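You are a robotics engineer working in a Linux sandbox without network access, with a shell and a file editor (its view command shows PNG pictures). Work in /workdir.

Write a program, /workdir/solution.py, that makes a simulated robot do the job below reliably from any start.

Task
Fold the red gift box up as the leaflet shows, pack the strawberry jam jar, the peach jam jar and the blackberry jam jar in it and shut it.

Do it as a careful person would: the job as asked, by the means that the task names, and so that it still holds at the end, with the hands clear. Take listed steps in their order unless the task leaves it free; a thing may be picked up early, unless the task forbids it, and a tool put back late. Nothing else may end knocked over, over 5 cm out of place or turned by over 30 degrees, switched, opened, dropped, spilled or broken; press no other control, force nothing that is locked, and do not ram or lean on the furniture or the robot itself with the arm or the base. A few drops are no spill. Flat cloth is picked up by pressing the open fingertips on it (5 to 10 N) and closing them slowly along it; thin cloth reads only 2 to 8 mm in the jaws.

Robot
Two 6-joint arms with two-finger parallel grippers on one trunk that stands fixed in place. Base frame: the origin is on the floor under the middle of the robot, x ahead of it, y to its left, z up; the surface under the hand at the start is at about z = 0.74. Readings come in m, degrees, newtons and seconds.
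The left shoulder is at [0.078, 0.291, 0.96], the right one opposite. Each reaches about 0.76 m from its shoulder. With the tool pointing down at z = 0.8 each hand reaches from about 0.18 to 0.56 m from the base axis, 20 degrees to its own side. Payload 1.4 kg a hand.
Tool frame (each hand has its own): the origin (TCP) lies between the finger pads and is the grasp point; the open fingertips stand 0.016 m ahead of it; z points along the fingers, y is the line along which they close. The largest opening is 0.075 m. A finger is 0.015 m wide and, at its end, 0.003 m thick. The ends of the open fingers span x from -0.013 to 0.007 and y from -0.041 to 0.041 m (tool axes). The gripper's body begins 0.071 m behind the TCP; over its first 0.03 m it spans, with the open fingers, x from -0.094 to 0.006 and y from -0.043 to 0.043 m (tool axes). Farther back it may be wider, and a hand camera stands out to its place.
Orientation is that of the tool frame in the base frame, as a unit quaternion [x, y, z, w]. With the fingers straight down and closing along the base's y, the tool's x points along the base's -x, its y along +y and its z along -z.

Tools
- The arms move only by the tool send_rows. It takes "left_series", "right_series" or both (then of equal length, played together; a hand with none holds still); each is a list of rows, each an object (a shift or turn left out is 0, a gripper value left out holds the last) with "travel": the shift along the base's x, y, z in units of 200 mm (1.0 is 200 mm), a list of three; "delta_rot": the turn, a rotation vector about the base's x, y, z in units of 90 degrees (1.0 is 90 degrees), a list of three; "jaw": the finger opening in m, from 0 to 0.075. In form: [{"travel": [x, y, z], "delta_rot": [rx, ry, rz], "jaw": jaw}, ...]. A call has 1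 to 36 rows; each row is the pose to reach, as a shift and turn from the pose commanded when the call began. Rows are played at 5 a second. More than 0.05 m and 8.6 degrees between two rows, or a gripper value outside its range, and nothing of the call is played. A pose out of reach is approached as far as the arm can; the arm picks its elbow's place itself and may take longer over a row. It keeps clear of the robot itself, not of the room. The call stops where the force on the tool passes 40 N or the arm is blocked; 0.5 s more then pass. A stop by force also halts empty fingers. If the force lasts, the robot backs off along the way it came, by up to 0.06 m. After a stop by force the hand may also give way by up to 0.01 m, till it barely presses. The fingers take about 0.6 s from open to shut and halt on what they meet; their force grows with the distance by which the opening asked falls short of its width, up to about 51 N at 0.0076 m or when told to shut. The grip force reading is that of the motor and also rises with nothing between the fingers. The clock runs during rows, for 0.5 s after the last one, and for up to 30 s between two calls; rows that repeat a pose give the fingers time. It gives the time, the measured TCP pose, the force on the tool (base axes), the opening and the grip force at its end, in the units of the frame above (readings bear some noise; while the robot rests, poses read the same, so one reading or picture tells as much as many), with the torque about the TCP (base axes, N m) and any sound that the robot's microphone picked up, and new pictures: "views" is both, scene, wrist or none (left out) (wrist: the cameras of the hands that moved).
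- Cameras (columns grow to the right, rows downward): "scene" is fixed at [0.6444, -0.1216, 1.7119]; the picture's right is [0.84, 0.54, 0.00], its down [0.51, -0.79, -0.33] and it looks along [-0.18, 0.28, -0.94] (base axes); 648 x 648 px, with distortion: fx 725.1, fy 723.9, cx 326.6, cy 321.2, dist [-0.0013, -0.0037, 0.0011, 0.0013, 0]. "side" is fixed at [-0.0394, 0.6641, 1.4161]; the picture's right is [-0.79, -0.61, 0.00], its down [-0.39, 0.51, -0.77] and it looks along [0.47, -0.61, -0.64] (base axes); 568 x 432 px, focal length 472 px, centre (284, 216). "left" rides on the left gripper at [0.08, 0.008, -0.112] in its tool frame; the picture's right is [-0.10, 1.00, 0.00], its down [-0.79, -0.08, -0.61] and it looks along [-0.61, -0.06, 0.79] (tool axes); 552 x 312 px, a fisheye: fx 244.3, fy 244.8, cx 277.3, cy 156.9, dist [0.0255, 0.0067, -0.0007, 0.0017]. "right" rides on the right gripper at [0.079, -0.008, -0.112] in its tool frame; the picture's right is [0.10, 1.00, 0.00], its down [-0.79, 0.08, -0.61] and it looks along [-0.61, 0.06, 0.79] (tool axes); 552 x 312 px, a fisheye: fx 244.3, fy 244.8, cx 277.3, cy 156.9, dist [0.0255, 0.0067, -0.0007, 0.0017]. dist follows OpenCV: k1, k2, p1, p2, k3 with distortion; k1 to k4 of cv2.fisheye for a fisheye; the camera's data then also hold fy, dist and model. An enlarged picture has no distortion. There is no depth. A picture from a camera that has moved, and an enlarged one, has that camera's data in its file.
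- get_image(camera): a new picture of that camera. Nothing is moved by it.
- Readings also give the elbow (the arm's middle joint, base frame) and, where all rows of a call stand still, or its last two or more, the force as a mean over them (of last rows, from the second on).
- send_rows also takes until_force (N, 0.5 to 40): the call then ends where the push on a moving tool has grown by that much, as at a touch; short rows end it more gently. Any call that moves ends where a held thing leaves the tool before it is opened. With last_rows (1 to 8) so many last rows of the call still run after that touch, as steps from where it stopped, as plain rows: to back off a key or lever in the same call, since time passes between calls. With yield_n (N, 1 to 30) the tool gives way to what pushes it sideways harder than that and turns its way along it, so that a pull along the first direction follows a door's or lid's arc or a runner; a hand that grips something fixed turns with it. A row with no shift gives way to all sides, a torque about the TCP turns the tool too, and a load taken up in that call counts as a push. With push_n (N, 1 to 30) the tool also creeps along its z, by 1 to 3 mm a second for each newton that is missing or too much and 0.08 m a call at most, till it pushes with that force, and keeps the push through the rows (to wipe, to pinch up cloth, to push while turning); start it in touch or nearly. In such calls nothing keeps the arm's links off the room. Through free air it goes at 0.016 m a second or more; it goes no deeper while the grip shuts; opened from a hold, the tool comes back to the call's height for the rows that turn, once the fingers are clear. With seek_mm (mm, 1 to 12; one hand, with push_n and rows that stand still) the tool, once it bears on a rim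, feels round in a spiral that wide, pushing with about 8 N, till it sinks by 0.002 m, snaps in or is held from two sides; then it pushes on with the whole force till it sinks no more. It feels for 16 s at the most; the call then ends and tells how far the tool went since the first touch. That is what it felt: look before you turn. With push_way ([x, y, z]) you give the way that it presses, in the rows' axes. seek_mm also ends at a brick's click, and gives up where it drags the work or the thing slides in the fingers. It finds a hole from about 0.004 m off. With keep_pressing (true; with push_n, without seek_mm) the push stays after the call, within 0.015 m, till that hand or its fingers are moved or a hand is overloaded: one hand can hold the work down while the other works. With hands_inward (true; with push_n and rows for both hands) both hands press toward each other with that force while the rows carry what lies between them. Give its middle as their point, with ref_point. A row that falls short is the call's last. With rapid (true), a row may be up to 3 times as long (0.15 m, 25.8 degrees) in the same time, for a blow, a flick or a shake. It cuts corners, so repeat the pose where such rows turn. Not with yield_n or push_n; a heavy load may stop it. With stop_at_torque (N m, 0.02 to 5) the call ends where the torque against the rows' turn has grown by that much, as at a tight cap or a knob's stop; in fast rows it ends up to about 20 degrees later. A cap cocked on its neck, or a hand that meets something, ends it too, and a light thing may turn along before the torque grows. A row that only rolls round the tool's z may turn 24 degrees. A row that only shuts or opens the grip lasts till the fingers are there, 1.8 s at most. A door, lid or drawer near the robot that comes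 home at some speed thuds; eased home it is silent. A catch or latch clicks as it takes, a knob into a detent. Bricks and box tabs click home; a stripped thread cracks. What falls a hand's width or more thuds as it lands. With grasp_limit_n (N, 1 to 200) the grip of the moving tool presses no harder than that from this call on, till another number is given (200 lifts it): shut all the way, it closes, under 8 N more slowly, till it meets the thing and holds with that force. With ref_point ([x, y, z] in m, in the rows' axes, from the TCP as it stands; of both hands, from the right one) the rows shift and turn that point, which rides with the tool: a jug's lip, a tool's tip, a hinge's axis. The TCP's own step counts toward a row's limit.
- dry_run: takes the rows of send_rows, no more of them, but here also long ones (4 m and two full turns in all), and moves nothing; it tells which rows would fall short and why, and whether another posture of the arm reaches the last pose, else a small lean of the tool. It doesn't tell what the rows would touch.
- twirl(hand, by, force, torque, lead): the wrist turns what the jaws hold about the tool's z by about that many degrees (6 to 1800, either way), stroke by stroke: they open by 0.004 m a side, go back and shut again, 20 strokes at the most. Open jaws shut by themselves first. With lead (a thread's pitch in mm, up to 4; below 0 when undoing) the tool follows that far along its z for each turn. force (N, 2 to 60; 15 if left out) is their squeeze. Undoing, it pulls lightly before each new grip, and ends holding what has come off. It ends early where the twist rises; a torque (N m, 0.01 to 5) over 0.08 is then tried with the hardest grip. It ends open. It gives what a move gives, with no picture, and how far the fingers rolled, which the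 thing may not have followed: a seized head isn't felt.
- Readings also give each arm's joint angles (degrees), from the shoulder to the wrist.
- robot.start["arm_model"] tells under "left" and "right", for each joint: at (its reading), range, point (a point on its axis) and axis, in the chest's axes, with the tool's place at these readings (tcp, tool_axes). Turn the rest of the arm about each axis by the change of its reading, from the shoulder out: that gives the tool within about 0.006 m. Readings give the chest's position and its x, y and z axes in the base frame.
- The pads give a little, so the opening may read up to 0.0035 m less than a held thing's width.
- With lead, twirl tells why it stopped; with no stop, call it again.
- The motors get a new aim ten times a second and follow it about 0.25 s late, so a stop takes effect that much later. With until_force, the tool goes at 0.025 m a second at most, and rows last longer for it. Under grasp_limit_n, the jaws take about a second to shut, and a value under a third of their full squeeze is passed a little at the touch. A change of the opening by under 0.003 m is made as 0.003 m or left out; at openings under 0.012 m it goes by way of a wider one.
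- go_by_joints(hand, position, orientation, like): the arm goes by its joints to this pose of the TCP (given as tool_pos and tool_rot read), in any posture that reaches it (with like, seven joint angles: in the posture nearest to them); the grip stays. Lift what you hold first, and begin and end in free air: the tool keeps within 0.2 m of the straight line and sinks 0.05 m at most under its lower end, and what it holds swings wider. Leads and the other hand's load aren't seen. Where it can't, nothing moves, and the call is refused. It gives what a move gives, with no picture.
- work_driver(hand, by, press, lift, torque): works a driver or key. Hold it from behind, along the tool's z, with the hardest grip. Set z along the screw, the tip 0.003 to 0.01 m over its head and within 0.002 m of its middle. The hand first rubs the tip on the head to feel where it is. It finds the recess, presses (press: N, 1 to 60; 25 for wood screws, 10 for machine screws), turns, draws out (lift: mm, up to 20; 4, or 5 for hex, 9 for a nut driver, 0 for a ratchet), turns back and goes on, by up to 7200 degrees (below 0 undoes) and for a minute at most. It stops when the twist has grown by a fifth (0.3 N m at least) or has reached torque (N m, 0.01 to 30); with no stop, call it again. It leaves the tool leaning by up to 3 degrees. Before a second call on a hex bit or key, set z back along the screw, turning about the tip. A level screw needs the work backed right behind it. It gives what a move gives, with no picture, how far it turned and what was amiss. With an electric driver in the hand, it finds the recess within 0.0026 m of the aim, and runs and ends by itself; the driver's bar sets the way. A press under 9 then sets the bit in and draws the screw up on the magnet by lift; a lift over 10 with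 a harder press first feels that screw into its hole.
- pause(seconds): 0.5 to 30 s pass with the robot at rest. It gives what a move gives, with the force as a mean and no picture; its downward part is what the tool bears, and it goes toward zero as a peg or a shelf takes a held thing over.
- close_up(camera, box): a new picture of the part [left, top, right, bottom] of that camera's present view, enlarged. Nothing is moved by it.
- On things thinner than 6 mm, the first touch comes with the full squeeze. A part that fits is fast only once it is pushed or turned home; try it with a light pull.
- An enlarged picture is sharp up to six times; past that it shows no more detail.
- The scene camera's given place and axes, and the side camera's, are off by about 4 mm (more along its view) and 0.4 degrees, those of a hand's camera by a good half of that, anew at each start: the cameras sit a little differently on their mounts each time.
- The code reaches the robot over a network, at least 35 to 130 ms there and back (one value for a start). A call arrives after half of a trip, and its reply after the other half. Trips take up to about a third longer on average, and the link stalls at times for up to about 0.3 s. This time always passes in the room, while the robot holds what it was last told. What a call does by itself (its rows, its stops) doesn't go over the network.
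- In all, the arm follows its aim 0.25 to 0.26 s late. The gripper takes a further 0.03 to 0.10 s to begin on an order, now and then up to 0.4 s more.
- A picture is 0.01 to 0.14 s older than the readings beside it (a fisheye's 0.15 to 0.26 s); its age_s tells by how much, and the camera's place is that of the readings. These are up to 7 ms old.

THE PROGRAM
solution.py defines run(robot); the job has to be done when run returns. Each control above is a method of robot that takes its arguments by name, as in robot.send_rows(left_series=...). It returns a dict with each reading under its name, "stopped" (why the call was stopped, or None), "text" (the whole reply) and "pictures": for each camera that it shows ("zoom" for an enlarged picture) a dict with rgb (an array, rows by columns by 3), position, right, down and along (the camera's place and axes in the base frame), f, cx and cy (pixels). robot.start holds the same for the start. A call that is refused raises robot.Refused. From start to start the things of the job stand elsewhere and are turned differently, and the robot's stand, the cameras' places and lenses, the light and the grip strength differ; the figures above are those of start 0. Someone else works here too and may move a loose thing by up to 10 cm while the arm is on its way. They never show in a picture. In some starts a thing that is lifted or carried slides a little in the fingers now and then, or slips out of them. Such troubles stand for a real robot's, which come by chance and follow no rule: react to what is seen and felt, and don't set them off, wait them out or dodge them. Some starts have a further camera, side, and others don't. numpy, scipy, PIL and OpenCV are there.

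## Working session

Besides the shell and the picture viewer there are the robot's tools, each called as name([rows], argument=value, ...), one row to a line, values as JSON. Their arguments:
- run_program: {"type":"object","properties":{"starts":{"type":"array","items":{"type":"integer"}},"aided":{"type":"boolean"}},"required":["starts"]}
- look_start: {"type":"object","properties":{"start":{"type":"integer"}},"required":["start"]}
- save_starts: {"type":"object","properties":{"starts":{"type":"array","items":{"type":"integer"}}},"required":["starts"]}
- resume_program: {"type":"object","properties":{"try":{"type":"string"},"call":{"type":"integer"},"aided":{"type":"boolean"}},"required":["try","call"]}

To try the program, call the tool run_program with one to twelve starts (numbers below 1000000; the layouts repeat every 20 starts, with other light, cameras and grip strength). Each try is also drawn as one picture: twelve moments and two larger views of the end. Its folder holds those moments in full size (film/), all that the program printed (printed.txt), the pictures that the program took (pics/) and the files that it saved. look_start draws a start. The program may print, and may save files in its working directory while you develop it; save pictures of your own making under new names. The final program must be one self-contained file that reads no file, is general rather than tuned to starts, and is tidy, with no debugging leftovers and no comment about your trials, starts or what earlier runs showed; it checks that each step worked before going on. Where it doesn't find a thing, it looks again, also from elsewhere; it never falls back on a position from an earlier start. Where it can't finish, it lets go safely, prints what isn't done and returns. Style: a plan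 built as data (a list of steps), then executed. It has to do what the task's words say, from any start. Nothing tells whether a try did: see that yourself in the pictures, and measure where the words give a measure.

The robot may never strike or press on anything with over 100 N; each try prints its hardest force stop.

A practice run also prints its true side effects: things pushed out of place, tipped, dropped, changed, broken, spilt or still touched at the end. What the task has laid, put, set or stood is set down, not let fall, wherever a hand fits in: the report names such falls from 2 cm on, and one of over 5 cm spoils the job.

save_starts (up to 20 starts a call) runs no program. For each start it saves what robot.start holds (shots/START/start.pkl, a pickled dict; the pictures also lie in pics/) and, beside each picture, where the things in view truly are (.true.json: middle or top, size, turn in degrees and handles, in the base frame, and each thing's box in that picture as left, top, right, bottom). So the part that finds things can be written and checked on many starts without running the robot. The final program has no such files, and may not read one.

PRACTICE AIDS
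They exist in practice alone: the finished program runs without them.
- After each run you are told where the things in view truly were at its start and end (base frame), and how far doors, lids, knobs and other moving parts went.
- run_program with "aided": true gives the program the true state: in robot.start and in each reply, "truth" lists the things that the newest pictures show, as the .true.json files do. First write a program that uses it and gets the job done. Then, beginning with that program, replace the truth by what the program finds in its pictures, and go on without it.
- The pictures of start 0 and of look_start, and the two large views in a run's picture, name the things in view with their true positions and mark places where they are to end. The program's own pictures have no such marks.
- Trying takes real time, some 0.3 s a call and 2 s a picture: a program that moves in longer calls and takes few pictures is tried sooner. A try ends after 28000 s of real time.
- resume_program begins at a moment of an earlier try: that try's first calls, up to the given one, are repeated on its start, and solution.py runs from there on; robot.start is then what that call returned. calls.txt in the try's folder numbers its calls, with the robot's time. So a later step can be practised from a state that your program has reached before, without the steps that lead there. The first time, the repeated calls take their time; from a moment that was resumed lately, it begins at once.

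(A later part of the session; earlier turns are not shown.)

```bash
cd /workdir; cat src/i_walls.py src/j_sides.py
```

```text
# ---------------------------------------------------------------- the long walls

CREASES = {'front': (-25, 68), 'tuck': (8, 62), 'innerL': (-5, 72), 'innerR': (-5, 72)}    # where along, opening


def on_crease(panel, roll, height, gap, press=0, inset=4.6, jaw=None):
    """One fingertip just inside a flat flap's crease, the other beyond its free edge, rolled about the first."""
    crease, out, _ = face(panel, FLAT)
    sweep, camera = (27, -Y) if 'inner' in panel else (0, -X)
    level = lean(-camera, sweep, camera)
    spot = crease * [1, 1, 0] - inset * out - CREASES[panel][0] * camera + height * Z
    return at(spot, rot(np.cross(out, Z), roll) @ level, fingertip(level, -out, gap, 6 * (sweep > 0)),
              -press * Z, gap if jaw is None else jaw)


def lift_flap(job, panel):
    """Bend a flat flap up far enough that a finger will fit under it.

    One finger presses beside the crease, the other squeezes the free edge, and the hand rolls.
    """
    hand, gap = 'left', CREASES[panel][1]
    arm, (crease, out, _) = job.arms[hand], face(panel, FLAT)
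    job.approach(hand, on_crease(panel, -3.2, 60, gap))
    job.move(hand, [on_crease(panel, -3.2, 10, gap)])
    job.rig.settle(hand)
    down = on_crease(panel, -3.2, 4, gap)
    middle = at(np.zeros(3), down.T[:3, :3], TIP + 6 * X * ('inner' in panel), -15 * Z)
    job.move(hand, [down, down._replace(push=middle.push)], speed=2)
    job.angles.setdefault(panel, 0)
    job.rig.grip(hand, 0, 7, rows=5)
    held = job.rig.grip(hand, 0, 10, rows=3)
    inset = (crease - apply(job.tool(hand), fingertip(down.T[:3, :3], -out, held))) @ out
    for roll in (0, 5, 11, 18, 28, 40, 55):
        job.move(hand, [on_crease(panel, roll, 4 + 2 * sin(roll), held, 15, inset, 0)], spin=3, rest=0,
                 grasp_limit_n=min(10 + roll / 7, 13))
        if arm.gap < 35:
            break
    job.move(hand, [on_crease(panel, roll, 8, held, 0, inset, 0)], speed=3, rest=0, grasp_limit_n=10)
    job.rig.grip(hand, OPEN)
    job.move(hand, [on_crease(panel, 0.8 * roll, 40, OPEN, 0, -8), on_crease(panel, 0.4 * roll, 85, OPEN, 0, -8)],
             rest=0)
    job.angles[panel] = job.seen[panel] = 22 if roll > 45 else 6
    job.look()


def is_lifted(job, panel):
    return slope_of(panel, job.angles) > 12


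class Pinch(namedtuple('Pinch', 'panel x reach upright')):
    """A grip on a flap, at x along the box and reach from the crease; upright is the tool's axes when it stands."""

    def aim(self, angles, down=0, slope=None, off=0, jaw=0):
        crease, along, normal = face(self.panel, angles)
        slope = slope_of(self.panel, angles) if slope is None else slope
        return at(crease + self.x * X + self.reach * along + off * normal,
                  rot(PANELS[self.panel].axis, slope - 90) @ self.upright, np.zeros(3), -down * Z, jaw)

    def astride(self, angles):
        slope = slope_of(self.panel, angles)
        return self.aim(angles, slope=max(slope, 40), off=1.3 * (slope < 40), jaw=20 if slope < 40 else 30)

    def over(self, angles):
        return raised(backed(self.astride(angles), 48), 20)

    def take(self, job, hand):
        """Get the fingers round the flap and shut them; one that lies low is first lifted to 40 degrees."""
        job.approach(hand, self.over(job.angles))
        astride, low = self.astride(job.angles), 40 - slope_of(self.panel, job.angles)
        job.holds[hand] = Hold(self.panel)
        job.move(hand, [backed(astride, 45), backed(astride, 35)])
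        job.rig.settle(hand)
        job.move(hand, [astride], speed=8, rest=0)
        if low > 0:
            job.angles[self.panel] += low
            job.move(hand, [self.aim(job.angles, off=-2.6, jaw=12), self.aim(job.angles, jaw=12)], speed=5)
        job.pinch(hand, 30)


FRONT_PINCH = Pinch('front', 30, 50.6, lean(X, 25, -X))
TUCK_PINCH = Pinch('tuck', 8, 43.6, lean(X, 42, -X))
CLAMPS = {e: Pinch('front', 60 * e, 46, lean(-e * X, 32, e * X)) for e in END}


def raise_front(job):
    """Fold the front wall so far past upright that it springs back to upright; keep hold of it."""
    def swing(start, end, force):
        job.move(hand, [FRONT_PINCH.aim({'front': angle}, np.interp(angle, [90, 128, 148], [2, 4, force]))
                        for angle in np.linspace(start, end, 12)], spin=4, rest=3)
        expect(job.arms[hand].gap > 1.2, 'the front wall slipped out of the fingers')
    hand = 'left'
    FRONT_PINCH.take(job, hand)
    for farthest, force in ((153, 19), (156, 23), (158, 25)):
        swing(job.angles['front'], farthest, force)
        swing(140, 89, 4)
        job.release(hand)
        job.angles['front'] = 84
        job.look()
        job.move(hand, [FRONT_PINCH.aim(job.angles, jaw=12)], speed=8)
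        job.pinch(hand, 30)
        if job.angles['front'] > 82:
            break
    job.angles['front'] = 78
    job.move(hand, [FRONT_PINCH.aim(job.angles)], spin=4, rest=0)


def on_base(height, press=0):
    return at(np.array([80, 7, height]), lean(Y, 38, -X), force=-press * Z, jaw=0)


def back_shape(angle):
    """How lid and tuck flap give while the back wall is raised by them."""
    return {'back': angle, 'lid': np.interp(angle, [0, 15, 100, 143], [0, 11, 6, 0]),
            'tuck': np.interp(angle, [0, 15, 50, 100, 143], [40, 30, 25, 5, 8])}


def raise_back(job):
    """Fold the back wall over by the tuck flap while the other hand holds the base down; keep hold of the flap."""
    hand = 'left'
    job.approach('right', on_base(75))
    job.holds['right'] = Hold('base', [on_base(8), backed(on_base(8), 110)])
    job.move('right', [on_base(10)])
    job.move('right', [on_base(5.8), on_base(5.8, 11)], speed=3)
    TUCK_PINCH.take(job, hand)
    rising = [TUCK_PINCH.aim(back_shape(angle)) for angle in np.linspace(job.angles.get('back', 0), 102, 28)]
    job.angles.update(back_shape(104))
    job.move(hand, [*rising, TUCK_PINCH.aim(job.angles, 5)], spin=4)
    expect(job.arms[hand].gap > 1.2, 'the tuck flap slipped out of the fingers')
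    job.park('right')
    job.move(hand, [TUCK_PINCH.aim(back_shape(angle), 4) for angle in np.linspace(106, 150, 14)], spin=4)
    job.angles.update(back=78, lid=1, tuck=22)
    job.move(hand, [*(TUCK_PINCH.aim(back_shape(angle)) for angle in np.linspace(143, 105, 6)),
                    TUCK_PINCH.aim(job.angles)], spin=4, rest=0)


def clamp_front(job, e):
    """Have one hand pinch the front wall near an end, stand it upright and hold the box down by it."""
    hand, clamp = HAND_AT[e], CLAMPS[e]
    if job.holding(hand) != 'front':
        job.let_go(OTHER[hand])
        job.travel(OTHER[hand], placed(job.B, beside(-e)))
        clamp.take(job, hand)
    if not job.arms[hand].row.push.any():
        job.move(hand, [clamp.aim(job.angles, 4), clamp.aim({'front': 90}, 8)], speed=4, grasp_limit_n=200)
    job.angles['front'] = 90


def bring(job, station):
    """Get the box to a station: by pushes while it is flat, later by the hold on it or by its front wall."""
    def ease(hand, pinch):
        return Space(job, hand).ease([placed(B, aim) for B in (job.B, on_table(*goal))
                                      for aim in (pinch.over(job.angles), pinch.aim(job.angles))])
    goal, job.home = job.choose_place(station), None
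    holders = [hand for hand in job.holds if job.holding(hand) in ('front', 'tuck', 'side')]
    if job.angles.get('front', 0) < 50:
        push_blank(job, goal)
    else:
        grips = [('left', FRONT_PINCH), ('left', CLAMPS[-1])] + [('right', CLAMPS[1])] * (not job.jar)
        hand, pinch = (holders[-1], None) if holders else max(grips, key=lambda grip: ease(*grip))
        job.park(OTHER[hand])
        if pinch:
            pinch.take(job, hand)
        job.carry(hand, goal)
        job.let_go(hand)
    job.look()
    job.home = station.place, job.B
    expect(norm((place_of(job.B) - goal) * [1, 0.7, 2.6]) < 40, 'the box did not get to where it is wanted')


def is_brought(job, station):
    return bool(job.home) and (job.home[0] == station.place).all() and all(np.less(apart(job.home[1], job.B), (28, 11)))


def beside(e):
    """A place to wait, off one end of the box."""
    return at(np.array([e * 215, 10, 150]), lean((-e, 0.5), 20, (e * 0.7, -1)))


# ---------------------------------------------------------------- the ears

def on_ear(e, wall, angle, wall_angle=None):
    """The shut fingertips on the outside of an ear that is folded by angle; before it if the angle is 0."""
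    def way(azimuth):
        return np.array([-e * cos(azimuth), sin(azimuth), 0])
    if wall == 'back':
        f, lead, slope = 1, 38, np.interp(angle, [0, 40, 90, 130, 165], [80, 88, 80, 64, 56])
        azimuth, camera, tilt = (np.interp(angle, [0, 20, 50, 80, 120, 170], values) for values in (
            [15, 28, 40, 45, 48, 48], [275, 283, 295, 295, 270, 245], [57, 57, 55, 55, 55, 53]))
    else:
        f, lead, slope = -1, 22, 88
        azimuth, camera, tilt = np.interp(angle, [90, 160], [5, -22]), *((185, 45) if e > 0 else (355, 30))
    ear = f'{wall} ear{END[e]}'
    T = frames({wall: wall_angle or slope, ear: angle})[ear]
    spot = apply(T, (e * (87.4 + np.interp(angle, [70, 130], [26, 31])), f * 73.6, CARD / 2))
    spot += -T[:3, 2] * np.interp(angle, [110, 170], [5, 2]) if angle else [0, f * lead, 2]
    push = np.interp(angle, [0, 5, 20, 150, 175], [0, 1, 2.3, 2.3, 1])
    return at(spot, lean(way(azimuth), tilt, way(camera)), force=push * T[:3, 2], jaw=0)


def fold_ear(job, e, wall):
    """Sweep an ear round until it lies against its wall, so that it springs back square."""
    hand, f = HAND_AT[e], 1 if wall == 'back' else -1
    clamp_front(job, -e)
    job.approach(hand, placed(shift(35 * e, 12 * f, 35), on_ear(e, wall, 0, job.angles[wall])))
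    job.move(hand, [on_ear(e, wall, 0, job.angles[wall])])
    job.angles[f'{wall} ear{END[e]}'] = 90
    sweep = [on_ear(e, wall, angle) for angle in np.linspace(5, 177 - 5 * f, 12)]
    job.move(hand, sweep, speed=8)
    R = sweep[-1].T[:3, :3]
    job.move(hand, [at(np.array(spot), R) for spot in ((66 * e, 14 * f, 38), (76 * e, 4 * f, 66), (130 * e, 0, 90))],
             rest=0)
    if wall == 'back':
        job.angles['back'] = 60


# ---------------------------------------------------------------- the side walls

def side_axes(e, tilt, sweep):
    """Tool axes for work on a side wall: tilted outward, and reaching in from the front by sweep."""
    return rot(e * Y, tilt) @ lean(Y, sweep, -Y)


def outward(e, angle):
    """The direction that rises by an angle from pointing out of the box's end."""
    return np.array([e * cos(angle), 0, sin(angle)])


def scoop(e, outer, fold, tilt, lap, off=0):
    """The outer finger under the inner wall's free edge, lapping it by lap."""
    top = np.interp(fold, [20, 55], [0, 10])
    crease, along, normal = face('inner' + END[e], side_folds(e, outer, top, fold - top))
    R, up = side_axes(e, tilt, 15), outward(e, 90 - tilt)
    tip = crease + 58 * along - CARD / 2 * normal - lap * (up if up @ normal > 0 else along)
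    return at(tip + off * outward(e, -tilt) - 12 * Y, R, fingertip(R, e * X, 60), jaw=60)


def deep_pinch(e, outer, slope, gap, beyond=0.5, off=0, down=0):
    """The fingers astride the inner wall and the wall's top, their ends at the outer wall's top crease."""
    crease, along, _ = face('outer' + END[e], {'outer' + END[e]: outer})
    R = side_axes(e, 90 - slope, 23)
    tip = crease + 58.5 * along + beyond * outward(e, slope) + (CARD / 2 + off) * outward(e, slope - 90)
    return at(tip - 12 * Y, R, fingertip(R, e * X, max(gap, CARD), 6), -down * Z, gap)


def prop(e, outer, tilt, gap, lap, sweep=30, inward=0, down=0, jaw=None):
    """The outer fingertip on the outer wall, lap below its top."""
    crease, along, normal = face('outer' + END[e], {'outer' + END[e]: outer})
    R, up = side_axes(e, tilt, sweep), outward(e, 90 - tilt)
    tip = crease + 59 * along - CARD / 2 * normal - lap * (up if up @ normal > 0 else along)
    return at(tip - 10 * Y, R, fingertip(R, e * X, gap, 6), inward * normal - down * Z, gap if jaw is None else jaw)


def on_side(e, down=0):
    """The rolled side wall in the fingers."""
    return prop(e, 90, 0, 9, 36, down=down, jaw=0)


def side_folds(e, outer, top, inner):
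    return {'outer' + END[e]: outer, 'top' + END[e]: top, 'inner' + END[e]: inner}


def rising(e, outer):
    """The open hand that pushes the outer wall up, with the inner wall between its fingers."""
    tilt, push = (np.interp(outer, [22, 30, 40, 55, 70, 80], values)
                  for values in ([23, 28, 38, 50, 58, 62], [0, 0, 0.5, 1, 2, 2.5]))
    return prop(e, outer, tilt, OPEN, 10, 25, push)


def before_roll(e, outer):
    aim = rising(e, max(outer - 3 * (outer > 25), 16))
    return Aim(shift(7 * outward(e, 23 - max(outer, 23))) @ aim.T @ shift(0, 0, 2), FREE, OPEN)


def crease_top(job, e):
    """Lift the side flap and crease it where the wall's top begins, so that it will roll over there."""
    def under_edge():
        outer = job.angles.get('outer' + END[e], 0)
        return scoop(e, outer, slope_of('inner' + END[e], job.angles) - outer - 4, 32, 16, off=5)
    hand = HAND_AT[e]
    clamp_front(job, -e)
    job.approach(hand, backed(under_edge(), 50))
    job.move(hand, [backed(under_edge(), 20)])
    job.rig.settle(hand)
    job.move(hand, [under_edge()], speed=8, rest=0)
    lifting = [scoop(e, outer, np.interp(outer, [0, 6], [32, 55]), 32, np.interp(outer, [0, 15], [17, 22]))
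               for outer in (0, 3, 6, 15, 25, 40, 55, 70) if outer >= job.angles.get('outer' + END[e], 0)]
    job.angles.update(side_folds(e, 21, 50, 18))
    job.move(hand, lifting, speed=10)
    job.move(hand, [scoop(e, 45, 35, 35, 30), deep_pinch(e, 42, 50, 60, 21, 3), deep_pinch(e, 42, 50, 60, off=2),
                    deep_pinch(e, 42, 48, 8, off=1)], speed=8)
    job.rig.settle(hand, 2)
    job.move(hand, [deep_pinch(e, 42, 46, 0)], rest=0)
    job.pinch(hand, 200)
    job.move(hand, [deep_pinch(e, outer, slope, 0, down=down) for outer, slope, down in
                    ((33, 65, 0.5), (20, 82, 1), (8, 95, 1.5), (2, 101, 1.5), (0, 105, 1.5))], speed=6, spin=4)
    job.move(hand, [deep_pinch(e, 30, 92, 0), prop(e, 28, 5, 30, 3, 23)], speed=8)
    job.move(hand, [backed(prop(e, 28, 5, 30, 3, 23), 85)], rest=0)


def roll_side(job, e):
    """Raise the outer wall and roll the inner one over the ears; keep hold of both."""
    hand, outer = HAND_AT[e], 'outer' + END[e]
    job.approach(hand, raised(backed(before_roll(e, job.angles[outer]), 45), 35))
    start = before_roll(e, job.angles[outer])
    job.move(hand, [backed(start, 40), start], speed=12, rest=0)
    job.move(hand, [rising(e, angle) for angle in (22, 30, 40, 55, 70, 80, 88) if angle > job.angles[outer] - 8], speed=8)
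    job.holds[hand] = Hold('side', leaves=side_folds(e, 52, 53, 60))
    for tilt, gap, lap, inward, down in ((60, 46, 15, 2.5, 2), (25, 46, 18, 1.5, 2), (10, 43, 20, 1, 1.5),
                                         (0, 30, 28, 0, 1), (0, 20, 33, 0, 0)):
        job.move(hand, [prop(e, 89, tilt, gap, lap, 28, inward, down)], speed=4, rest=1)
        tip = apply(job.tool(hand), fingertip(side_axes(e, 0, 0), e * X, gap, 6))
        expect(job.arms[hand].gap < gap + 5 and tip[2] < 57, 'the inner wall does not roll over')
    squeeze_side(job, e, 5)
    job.angles.update(side_folds(e, 90, 70, 110))
    job.move(hand, [on_side(e, 5)])


def squeeze_side(job, e, grip):
    """Rock and squeeze the inner wall flat against the ears, then hold it lightly."""
    hand = HAND_AT[e]
    for _ in range(3):
        job.move(hand, [prop(e, 97, -7, 9, 36, jaw=0)], speed=4, grasp_limit_n=200)
        job.move(hand, [on_side(e)], speed=4)
        if job.arms[hand].gap < 10.5:
            break
    job.pinch(hand, grip, 6, 11.5)


def on_lid_edge(e, back, lid, gap=0, pull=0, down=0):
    """The fingers astride a flat wing, their ends on the lid; they do not follow a lid that leans far back."""
    T, askew = frames({'back': back, 'lid': lid})['lid'], max(76 - back - lid, 0) * (gap > 0)
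    R = rot(X, back + lid + askew - 90) @ lean(-e * X, 65, e * X)
    return at(apply(T, (e * 62, 144, CARD / 2 - askew / 3)), R, TIP - 6 * X, T[:3, :3] @ [0, -down, pull], gap + askew)


def take_lid(job, e):
    """Pinch the lid from one side; one that leans far back is first drawn forward."""
    def astride(gap=44):
        return on_lid_edge(e, job.angles['back'], job.angles['lid'], gap)
    hand = HAND_AT[e]
    job.approach(hand, backed(astride(), 80))
    job.holds[hand] = Hold('lid', back_off=80)
    job.move(hand, [backed(astride(), 72), astride()], speed=12, rest=0)
    job.angles['back'] = max(job.angles['back'], 76 - job.angles['lid'])
    job.move(hand, [astride(14)], speed=7)
    job.pinch(hand, 30)


def lock_side(job, e, clicks):
    """Draw the inner wall down until its tab clicks into the slot; keep hold of it."""
    hand = job.working = HAND_AT[e]
    for grip, down in ((None, 11), (3, 8), (8, 15), (4, 10), (11, 17), (5, 12)):
        if grip and job.rig.clicks == clicks:
            squeeze_side(job, e, grip)
        if job.rig.clicks == clicks:
            job.move(hand, [on_side(e, down)], rest=5)
    expect(job.rig.clicks > clicks, 'the tab did not click')
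    job.holds[hand] = Hold('side')
    note_locked(job, e)
    job.move(hand, [on_side(e, 8)], grasp_limit_n=30)


def note_locked(job, e):
    folds = {**side_folds(e, 90, 84, 96), 'front': 90, 'back': 90, 'front ear' + END[e]: 90, 'back ear' + END[e]: 90}
    job.angles.update(folds)
    job.locked |= set(folds)


def is_locked(job, e):
    """Whether a side wall has clicked, or is seen to stay rolled in with no hand on it."""
    if HAND_AT[e] not in job.holds and job.seen.get('outer' + END[e], 0) > 82 and job.angles['outer' + END[e]] > 82:
        note_locked(job, e)
    return 'outer' + END[e] in job.locked


def build_side(job, e):
    """Roll a side wall in and lock it.  For the first, both long walls have to stand upright while it locks."""
    other, first, clicks = HAND_AT[-e], not job.locked, job.rig.clicks
    if job.holding(other) != 'side':
        clamp_front(job, -e)
    roll_side(job, e)
    if first:
        take_lid(job, -e)
        job.move(other, [on_lid_edge(-e, back, 3, 0, np.interp(back, [65, 92], [0, 3]), 6)
                         for back in np.linspace(job.angles['back'], 94, 6)], speed=6)
        job.angles.update(back=88, lid=3)
    lock_side(job, e, clicks)
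    if first:
        lean_lid_back(job, other)


def lean_lid_back(job, hand):
    """With the lid in the fingers, bend it back out of the way of the hand that will pack the jars."""
    e = 1 if hand == 'right' else -1
    job.move(hand, [on_lid_edge(e, 90, lid, 0, pull, 3) for lid, pull in ((0, 0), (-11, -1.5), (-22, -3), (-10, 0))], speed=6)
    job.angles['lid'] = -8
```

```bash
cd /workdir; cat src/k_pack.py src/h_survey.py
```

```text
# ---------------------------------------------------------------- the jars

Taken = namedtuple('Taken', 'name tilt grasp')
SLOTS = {'strawberry': 45.5, 'peach': 0, 'blackberry': -45.5}
JAR_WEIGHT = np.array([0, 0, 1.0, 0, 0, 0])
JAR_GRIP = np.array([-6, 0, 8.0])       # the point of the tool that goes 11 mm under the middle of a jar's lid


def on_jar(top, toward, tilt, jaw):
    return at(top - 11 * Z, lean(toward, tilt, -toward), JAR_GRIP, jaw=jaw)


def in_slot(slot, tilt, y=0):
    return on_jar(np.array([slot, y, CARD + JAR_HEIGHT]), -X, tilt, None)


def in_box(job, top):
    return (abs(apply(inv(job.B), top)[:2]) < [82, 45]).all()


def is_packed(job, name):
    """Whether a jar stands about in its slot, clear of where the wings and the tuck flap will go."""
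    return name in job.room.jars and (abs(apply(inv(job.B), job.room.jars[name])[:2] - [SLOTS[name], 2]) < 11).all()


def is_taken(job, name):
    return is_packed(job, name) or bool(job.jar) and job.jar.name == name and job.arms['right'].gap > 30


def choose_grasp(job, top, slot):
    """The way to lean the right hand that leaves it most room, both at the jar and in the box."""
    def worth(azimuth, tilt):
        taking = [raised(on_jar(top, heading(azimuth), tilt, 60), up) for up in (0, 60)]
        return min(space.ease(taking), setting[tilt], 20) - 0.1 * abs(tilt - 20) - 0.02 * abs(azimuth - 50)
    space = Space(job, 'right')
    setting = {tilt: space.ease([placed(job.B, raised(in_slot(slot, tilt), up)) for up in (0, 75)])
               for tilt in range(20 if slot < 0 else 10, 36 if slot > 0 else 51, 5)}
    azimuths = [place_of(job.B)[2] + 180] if in_box(job, top) else range(-60, 151, 15)
    azimuth, tilt = max(product(azimuths, setting), key=lambda choice: worth(*choice))
    return heading(azimuth), tilt


def take_jar(job, name):
    """Look for a jar, look again from above it, take it by its lid and lift it."""
    hand = 'right'
    arm, job.jar = job.arms[hand], None
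    arm.cargo = arm.cargo[:0]
    job.let_go(hand)
    top = job.look_for_jar(name)
    for _ in range(4):
        del job.room.jars[name]
        toward, tilt = choose_grasp(job, top, SLOTS[name])
        job.room.jars[name] = top
        job.travel(hand, raised(on_jar(top, toward, tilt, 60), 55))
        seen = find_lid(job.view(hand), name, top, 60)
        if seen is not None and norm(seen - top) < 9:
            break
        top = job.look_for_jar(name)
    else:
        raise Trouble(f'the {name} jam jar does not stay put')
    top = (top + seen) / 2
    grasp = on_jar(top, toward, tilt, 60)
    job.rig.move(hand, [raised(grasp, 8), grasp], speed=12)
    job.rig.settle(hand)
    job.pinch(hand, 30, 36, 45)
    del job.room.jars[name]
    job.jar = Taken(name, tilt, grasp._replace(jaw=None))
    arm.cargo = apply(inv(arm.now), [top + JAR_WIDTH / 2 * heading(a) - JAR_HEIGHT * Z for a in range(0, 360, 30)])
    job.rig.move(hand, [raised(job.jar.grasp, 60)], speed=15, rest=0)


def open_and_rise(job):
    """Let go of a jar that stands."""
    arm, job.jar = job.arms['right'], None
    arm.cargo = arm.cargo[:0]
    job.rig.grip('right', 52)
    job.rig.move('right', [raised(Aim(arm.aim), 70)], speed=16, rest=0)


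def set_jar(job, name):
    """Stand the jar that is in the fingers in its slot, and see that it is there."""
    hand, slot, tilt = 'right', SLOTS[name], job.jar.tilt
    job.park('left')
    job.approach(hand, raised(in_slot(75, tilt, -14), 78))
    down, aside = in_slot(slot, tilt), in_slot(slot - 7 * (slot <= 0), tilt)._replace(push=JAR_WEIGHT)
    job.move(hand, [placed(shift(0, 0, up), aside) for up in (72, 42)], speed=14)
    expect(job.arms[hand].gap > 30, f'the {name} jam jar slipped out of the fingers')
    job.rig.settle(hand)
    job.move(hand, [placed(shift(0, 0, 5), aside), raised(down, 3)._replace(push=JAR_WEIGHT), raised(down, -2)], speed=6)
    job.room.jars[name] = apply(job.B, (slot, 0, CARD + JAR_HEIGHT))
    open_and_rise(job)
    job.move(hand, [raised(in_slot(x, tilt, -14), 80) for x in (slot + 20, 190)], rest=0)
    job.look_for_jar(name)


def put_back(job):
    """Stand a jar that is still in the fingers where it was taken from."""
    if job.jar and job.arms['right'].gap > 30:
        job.travel('right', raised(job.jar.grasp, 55))
        job.rig.move('right', [raised(job.jar.grasp, 8), raised(job.jar.grasp, -3)], speed=8)
        open_and_rise(job)


# ---------------------------------------------------------------- the lid

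UPRIGHT = {'back': 90, 'lid': -2}


def on_wing(e, angles, wing, gap, push=0, reach=33):
    """The front fingertip on a wing's outside, reach from its crease; the other finger is behind the lid."""
    T = frames({**angles, 'wing' + END[e]: wing})['wing' + END[e]]
    R = rot(X, slope_of('lid', angles) - 90) @ lean(-e * X, 60, e * X)
    point = fingertip(R, -Y, gap + np.interp(wing, [40, 140], [7, 0]), -6)
    return at(apply(T, (e * (79.4 + reach), 156.4, 0)), R, point, push * T[:3, 2], gap)


def hold_lid(job, e):
    """Hold the lid upright from one side: by itself while that wing is flat, else together with the wing."""
    hand = HAND_AT[e]
    if hand in job.holds:
        return
    if job.angles.get('wing' + END[e], 0) > 45:
        return press_wing(job, e)
    take_lid(job, e)
    job.angles.update(UPRIGHT)
    job.move(hand, [on_lid_edge(e, **UPRIGHT, down=3)], speed=6)


def press_wing(job, e):
    """Sweep a wing right over and pinch it to the lid."""
    def before():
        start = job.angles.get('wing' + END[e], 0)
        return on_wing(e, job.angles, start - 20, 46) if start > 20 else placed(shift(0, 15, 0), on_wing(e, job.angles, 0, 46))
    hand, start = HAND_AT[e], job.angles.get('wing' + END[e], 0)
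    job.approach(hand, backed(before(), 45))
    job.move(hand, [before()], rest=0)
    job.angles['wing' + END[e]] = 95
    job.move(hand, [on_wing(e, job.angles, wing, np.interp(wing, [90, 120, 160], [46, 36, 17]),
                            np.interp(wing, [0, 60, 100, 130], [0, 2, 2, 0]))
                    for wing in range(0, 161, 20) if wing > start - 20], speed=7)
    job.move(hand, [on_wing(e, job.angles, 172, 8)], speed=5, rest=0, grasp_limit_n=12)
    way_out = [on_wing(e, job.angles, wing, gap) for wing, gap in ((160, 20), (130, 38), (100, 48), (70, 48))]
    job.holds[hand] = Hold('wing', [*way_out, backed(way_out[-1], 50)], {'wing' + END[e]: 95})
    job.pinch(hand, 12, 4.4, 12)
    job.angles['wing' + END[e]] = 172


def fold_wing(job, e):
    """Fold a wing so far that it springs back square, while the other hand holds the lid."""
    hold_lid(job, -e)
    press_wing(job, e)


def clear_hands(job):
    for hand in HANDS:
        job.let_go(hand)
    for hand in HANDS:
        job.park(hand)
    job.look()


def are_clear(job):
    return not job.holds and not job.working


def tuck_contacts(lid, tuck, reach=36):
    """Spots on the outsides of the tuck flap and of the lid, reach from the crease between them."""
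    placed = frames({'back': 90, 'lid': lid, 'tuck': tuck})
    return apply(placed['tuck'], (0, 194.6 + reach, 0)), apply(placed['lid'], (0, 194.6 - reach, 0))


def lid_axes(roll):
    return rot(X, roll) @ lean(X, 35, -X)


def on_tuck(lid, tuck, forward=0, down=0):
    """The front fingertip on the tuck flap's outside; the other finger stays clear of the lid."""
    R = lid_axes(-8)
    return at(tuck_contacts(lid, tuck)[0], R, fingertip(R, -Y, 62 + np.interp(lid + tuck, [40, 120], [5, 0]), 6),
              -forward * Y - down * Z, 62)


def round_tuck(lid, tuck, down, slack=-1):
    """Lid and tuck flap between the fingertips, as a wedge."""
    front, back = tuck_contacts(lid, tuck)
    return at((front + back) / 2, lid_axes(lid + tuck / 2 - 90), TIP + 6 * X, -down * Z, norm(front - back) + slack)


def on_lid(lid, roll, gap, down, reach=36):
    """The back fingertip on the lid."""
    R = lid_axes(roll)
    return at(tuck_contacts(lid, 0, reach)[1], R, fingertip(R, Y, gap, 6), -down * Z, gap)


def shut_lid(job):
    """Bend the tuck flap under, swing the lid down until the flap is behind the front wall, and press it home."""
    hand = 'left'

    def behind():
        return placed(shift(0, 16, 0), on_tuck(job.angles['back'] + job.angles['lid'] - 90, job.angles['tuck']))
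    job.approach(hand, placed(shift(-45, 5, 20), behind()))
    job.move(hand, [behind()], rest=0)
    job.move(hand, [on_tuck(*stage) for stage in ((8, 35, 0.3, 2), (16, 44, 0, 3.6), (20, 55, -2, 6), (22, 70, -2, 5.5),
                                                 (24, 85, -2, 5))], speed=5)
    job.rig.settle(hand, 3, 3)
    job.move(hand, [round_tuck(28, 100, 5.5, 2), round_tuck(32, 112, 5), round_tuck(36, 120, 5)], speed=4, spin=3)
    job.move(hand, [round_tuck(lid, 120, 4.2) for lid in (45, 55, 64)], speed=4, spin=3)
    job.rig.settle(hand, 3, 3)
    job.move(hand, [on_lid(64, 22, 48, 5), on_lid(66, 8, 58, 6)], speed=4, spin=3)
    job.move(hand, [on_lid(78, 5, 58, 8), on_lid(90, 5, 58, 9)], speed=4)
    job.move(hand, [on_lid(88, 5, 58, 0), raised(on_lid(90, 5, 58, 0), 30), raised(on_lid(90, 5, 0, 0, 12), 30)], rest=0)
    job.move(hand, [on_lid(89, 5, 0, 0, 12), on_lid(91, 5, 0, 9, 12)], speed=6)
    job.move(hand, [on_lid(90, 5, 0, 0, 12), raised(on_lid(90, 5, 0, 0, 12), 60)], speed=10, rest=0)
    job.angles.update(back=90, lid=90, tuck=90)


# ---------------------------------------------------------------- getting ready

def survey(job):
    """Clear the view, find the blank and the jars, and map the table."""
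    job.rig.swing({hand: [arm.chain.posture(parking(hand).T)] for hand, arm in job.arms.items()}, OPEN)
    job.B, job.scene_fix = None, np.eye(4)
    job.look()
    zoom = job.close_up(surface(FLAT, job.B))
    T, agreeing = locate_camera(zoom, job.B, (12, 6, 3, 3), [4, 4, 8, 0.4, 0.4, 0.4])
    expect(agreeing > 80, 'the blank does not have the shape in the leaflet')
    job.scene_fix = T @ inv(zoom.T)
    for name in LID_HUES:
        job.look_for_jar(name)
    view = job.view('scene')
    blank = (view.draw(frames(FLAT, job.B)) != 0).astype('u1')
    job.room.survey(view, cv2.dilate(blank, np.ones((7, 7))) | job.arms_in(view))


def viewpoints(job, hand, count):
    """Postures, as unlike each other as may be, from which a hand's camera sees most of the blank."""
    arm, space, lens = job.arms[hand], Space(job, hand), View(job.robot.start['pictures'][hand])
    card = surface(FLAT, job.B)[::20]
    middle = (card.mean(0) + [380, 230 if hand == 'left' else 50, TABLE]) / 2
    found = []
    for u in np.random.default_rng(0).uniform(-1, 1, (300, 6)):
        aim = at(middle + u[:3] * [90, 90, 22] + 98 * Z, lean(heading(180 * u[3]), 55 * abs(u[4]),
                                                            heading(180 + 100 * u[5])), jaw=OPEN)
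        pixels = lens.project(card, aim.T @ arm.mount) / lens.size
        in_sight = (abs(pixels - [0.5, 0.33]) < [0.43, 0.31]).all(1).mean() > 0.5
        if in_sight and space.ease([aim]) > 12 and space.clearance(arm.posture(aim.T), OPEN) > 28:
            found.append(arm.posture(aim.T))
    expect(len(found) >= count, f'the {hand} camera cannot be brought over the blank')
    scaled = np.array(found) * [2, 2, 2, 1, 1, 0.6]
    chosen = [norm(scaled - scaled.mean(0), axis=1).argmin()]
    while len(chosen) < count:
        chosen.append(cdist(scaled, scaled[chosen]).min(1).argmax())
    tour = [arm.q]
    while chosen:
        chosen.sort(key=lambda k: abs(found[k] - tour[-1]).max())
        tour.append(found[chosen.pop(0)])
    return tour[1:]


def calibrate(job, hand):
    """Learn where an arm truly is, from how its camera sees the blank."""
    arm, sightings, B = job.arms[hand], [], job.B
    for q in viewpoints(job, hand, 8):
        job.rig.swing({hand: Space(job, hand).route(arm.row.q, q, OPEN)}, rest=3)
        view = job.view(hand)
        for reaches in ((30, 20, 12, 6, 3, 3), (3, 2)):
            view.T, agreeing = locate_camera(view, B, reaches, [10, 10, 10, 3.5, 3.5, 3.5])
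        if agreeing > 50:
            sightings.append((arm.q, arm.row.way, view.T))
    job.park(hand)
    job.look()
    expect(apart(B, job.B)[0] < 2 and apart(B, job.B)[1] < 1, 'the blank was moved meanwhile')
    expect(len(sightings) >= 5, f'the {hand} camera hardly saw the blank')

    def misses(errors):
        cameras = [(arm.camera(q, way, errors=errors), T) for q, way, T in sightings]
        return np.hstack([np.r_[C[:3, 3] - T[:3, 3], 2 * turn_of(C[:3, :3] @ T[:3, :3].T)] for C, T in cameras])
    rough = solve_robustly(misses, ERROR_MEAN, 20.0, ERROR_SPREAD * 20, ERROR_MEAN, rounds=2)[0]
    errors, miss, _ = solve_robustly(misses, rough, 0.7, ERROR_SPREAD, ERROR_MEAN)
    expect(np.median(abs(miss)) < 0.9, f'the pictures of the {hand} camera disagree')
    arm.errors = errors


# ---------------------------------------------------------------- turning the blank

def turned(v, angle):
    c, s = cos(angle), sin(angle)
    return np.stack([v[..., 0] * c - v[..., 1] * s, v[..., 0] * s + v[..., 1] * c], -1)


def slide(spot, way, step=15, count=12):
    """The places (x, y, yaw) that the blank goes through while it is pushed square on at a spot of its edge."""
    middle, gyration = np.array([0, 45]), 135
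    lever = spot - middle
    spin = (lever[0] * way[1] - lever[1] * way[0]) / gyration ** 2
    scale = step / norm(way + spin * turned(lever, 90))
    yaws = np.degrees(spin * scale * np.arange(count + 1))
    steps = turned((way - spin * turned(middle, 90)) * scale, (yaws[1:] + yaws[:-1]) / 2)
    return np.c_[np.vstack([(0, 0), steps.cumsum(0)]), yaws]


PUSH_SPOTS, PUSH_WAYS = np.array([((e * x, y), (e * u, v)) for e in END for x, y, u, v in (
    (185, -42.1, 0, 1), (185, 42.1, 0, -1), (211, 22, -1, 0), (211, -22, -1, 0), (129.4, -66, -1, 0),
    (129.4, 66, -1, 0), (74.6, 207, -1, 0), (100, 180.1, -0.33, -0.94), (30, 245.2, 0, -1), (10, 245.2, 0, -1),
    (28, -104.2, 0, 1), (55, -104.2, 0, 1), (82, -104.2, 0, 1))]).swapaxes(0, 1)
SLIDES = np.array([slide(*push) for push in zip(PUSH_SPOTS, PUSH_WAYS)])
HULL = polyline([*(corners := cv2.convexHull(surface(FLAT)[:, :2].astype('f4'))[:, 0]), corners[0]], 40)


def at_edge(push, step, side, off, height):
    """The shut fingertips off a spot of the edge, after so many steps of the push."""
    way, (x, y, yaw) = np.r_[PUSH_WAYS[push], 0], SLIDES[push, step]
    aim = at(np.r_[PUSH_SPOTS[push], height] - off * way, lean(way, 0, side * np.cross(way, Z)), jaw=0)
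    return placed(pose(rot(Z, yaw), (x, y, 0)), aim)


def plan_push(job, goal):
    """The first of a few pushes that bring the blank nearest to the goal: (spot, steps, camera side), or None."""
    def cost(places):
        return norm((places - goal) * [1, 0.7, 2.6], axis=-1)

    def on_map(places, points):
        flat = places[..., None, :2] + turned(points, places[..., None, 2])
        return np.concatenate([flat, np.full((*flat.shape[:-1], 1), TABLE)], -1)

    def room(places):
        return np.minimum(job.room.clearance(on_map(places, HULL)).min(-1) - 12, places[..., 0] - job.room.edge - 50)
    space, now = Space(job, 'left'), place_of(job.B)
    ease = np.array([[[space.ease([placed(job.B, at_edge(push, step, side, 12, height))])
                       for step, height in ((0, 50), (0, 1), (4, 1), (8, 1), (12, 1))] for side in (-1, 1)]
                     for push in range(len(SLIDES))])
    ease = np.minimum.accumulate(ease, axis=2)[..., 1 + (np.arange(13) + 3) // 4]
    floor = min(0, room(now)) - 2
    states, firsts, best = now[None], [None], (cost(now), None)
    for level in range(4):
        start = states[:, None, None]
        places = np.concatenate([start[..., :2] + turned(SLIDES[..., :2], start[..., 2]),
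                                 start[..., 2:] + SLIDES[..., 2:]], -1)
        finger = on_map(places, (PUSH_SPOTS - 15 * PUSH_WAYS)[:, None, None])[..., 0, :]
        fine = (room(places) > floor) & (finger[..., 0] > job.room.edge + 5)
        if level:
            fine &= (finger[..., 0] > 235) & (norm(finger[..., :2] - space.shoulders[0], axis=-1) < 455)
            fine &= job.room.clearance(finger) > 45
        else:
            fine &= ease.max(1) > 4
        costs = np.where(np.logical_and.accumulate(fine, -1) & (np.arange(13) > 0), cost(places), np.inf)
        kept = {}
        for index in zip(*np.unravel_index(np.argsort(costs, None)[:2000], costs.shape)):
            if costs[index] < np.inf and len(kept) < 40:
                kept.setdefault(tuple((places[index] / [25, 25, 8]).round()), index)
        if not kept:
            break
        states = np.array([places[index] for index in kept.values()])
        firsts = [firsts[k] or (push, steps, 2 * ease[push, :, steps].argmax() - 1) for k, push, steps in kept.values()]
        best = min(best, (cost(states[0]) + 8 * (level + 1), firsts[0]), key=lambda option: option[0])
    return best[1]


def push_blank(job, goal):
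    """Push the flat blank by its edges until it lies about at a place."""
    hand, height = 'left', 0.0
    job.working = hand
    for _ in range(14):
        plan = plan_push(job, goal)
        if plan is None:
            break
        push, steps, side = plan
        before = job.B
        job.travel(hand, placed(job.B, at_edge(push, 0, side, 12, 40)))
        job.look()
        if apart(before, job.B)[0] > 12:
            continue
        job.move(hand, [at_edge(push, 0, side, 12, 9)])
        job.rig.settle(hand, 4)
        job.move(hand, [at_edge(push, 0, side, 12, height - 0.5)], speed=3, rest=1)
        job.move(hand, [at_edge(push, step, side, 3, height) for step in range(steps + 1)], speed=8, rest=3)
        job.move(hand, [at_edge(push, steps, side, 8, 3), at_edge(push, steps, side, 8, 35)], rest=0)
        x, y, yaw = SLIDES[push, steps]
        before, job.B = job.B, job.B @ pose(rot(Z, yaw), (x, y, 0))
        job.look()
        if apart(before, job.B)[0] < 0.3 * np.hypot(x, y):
            height = max(height - 0.7, -2)
```

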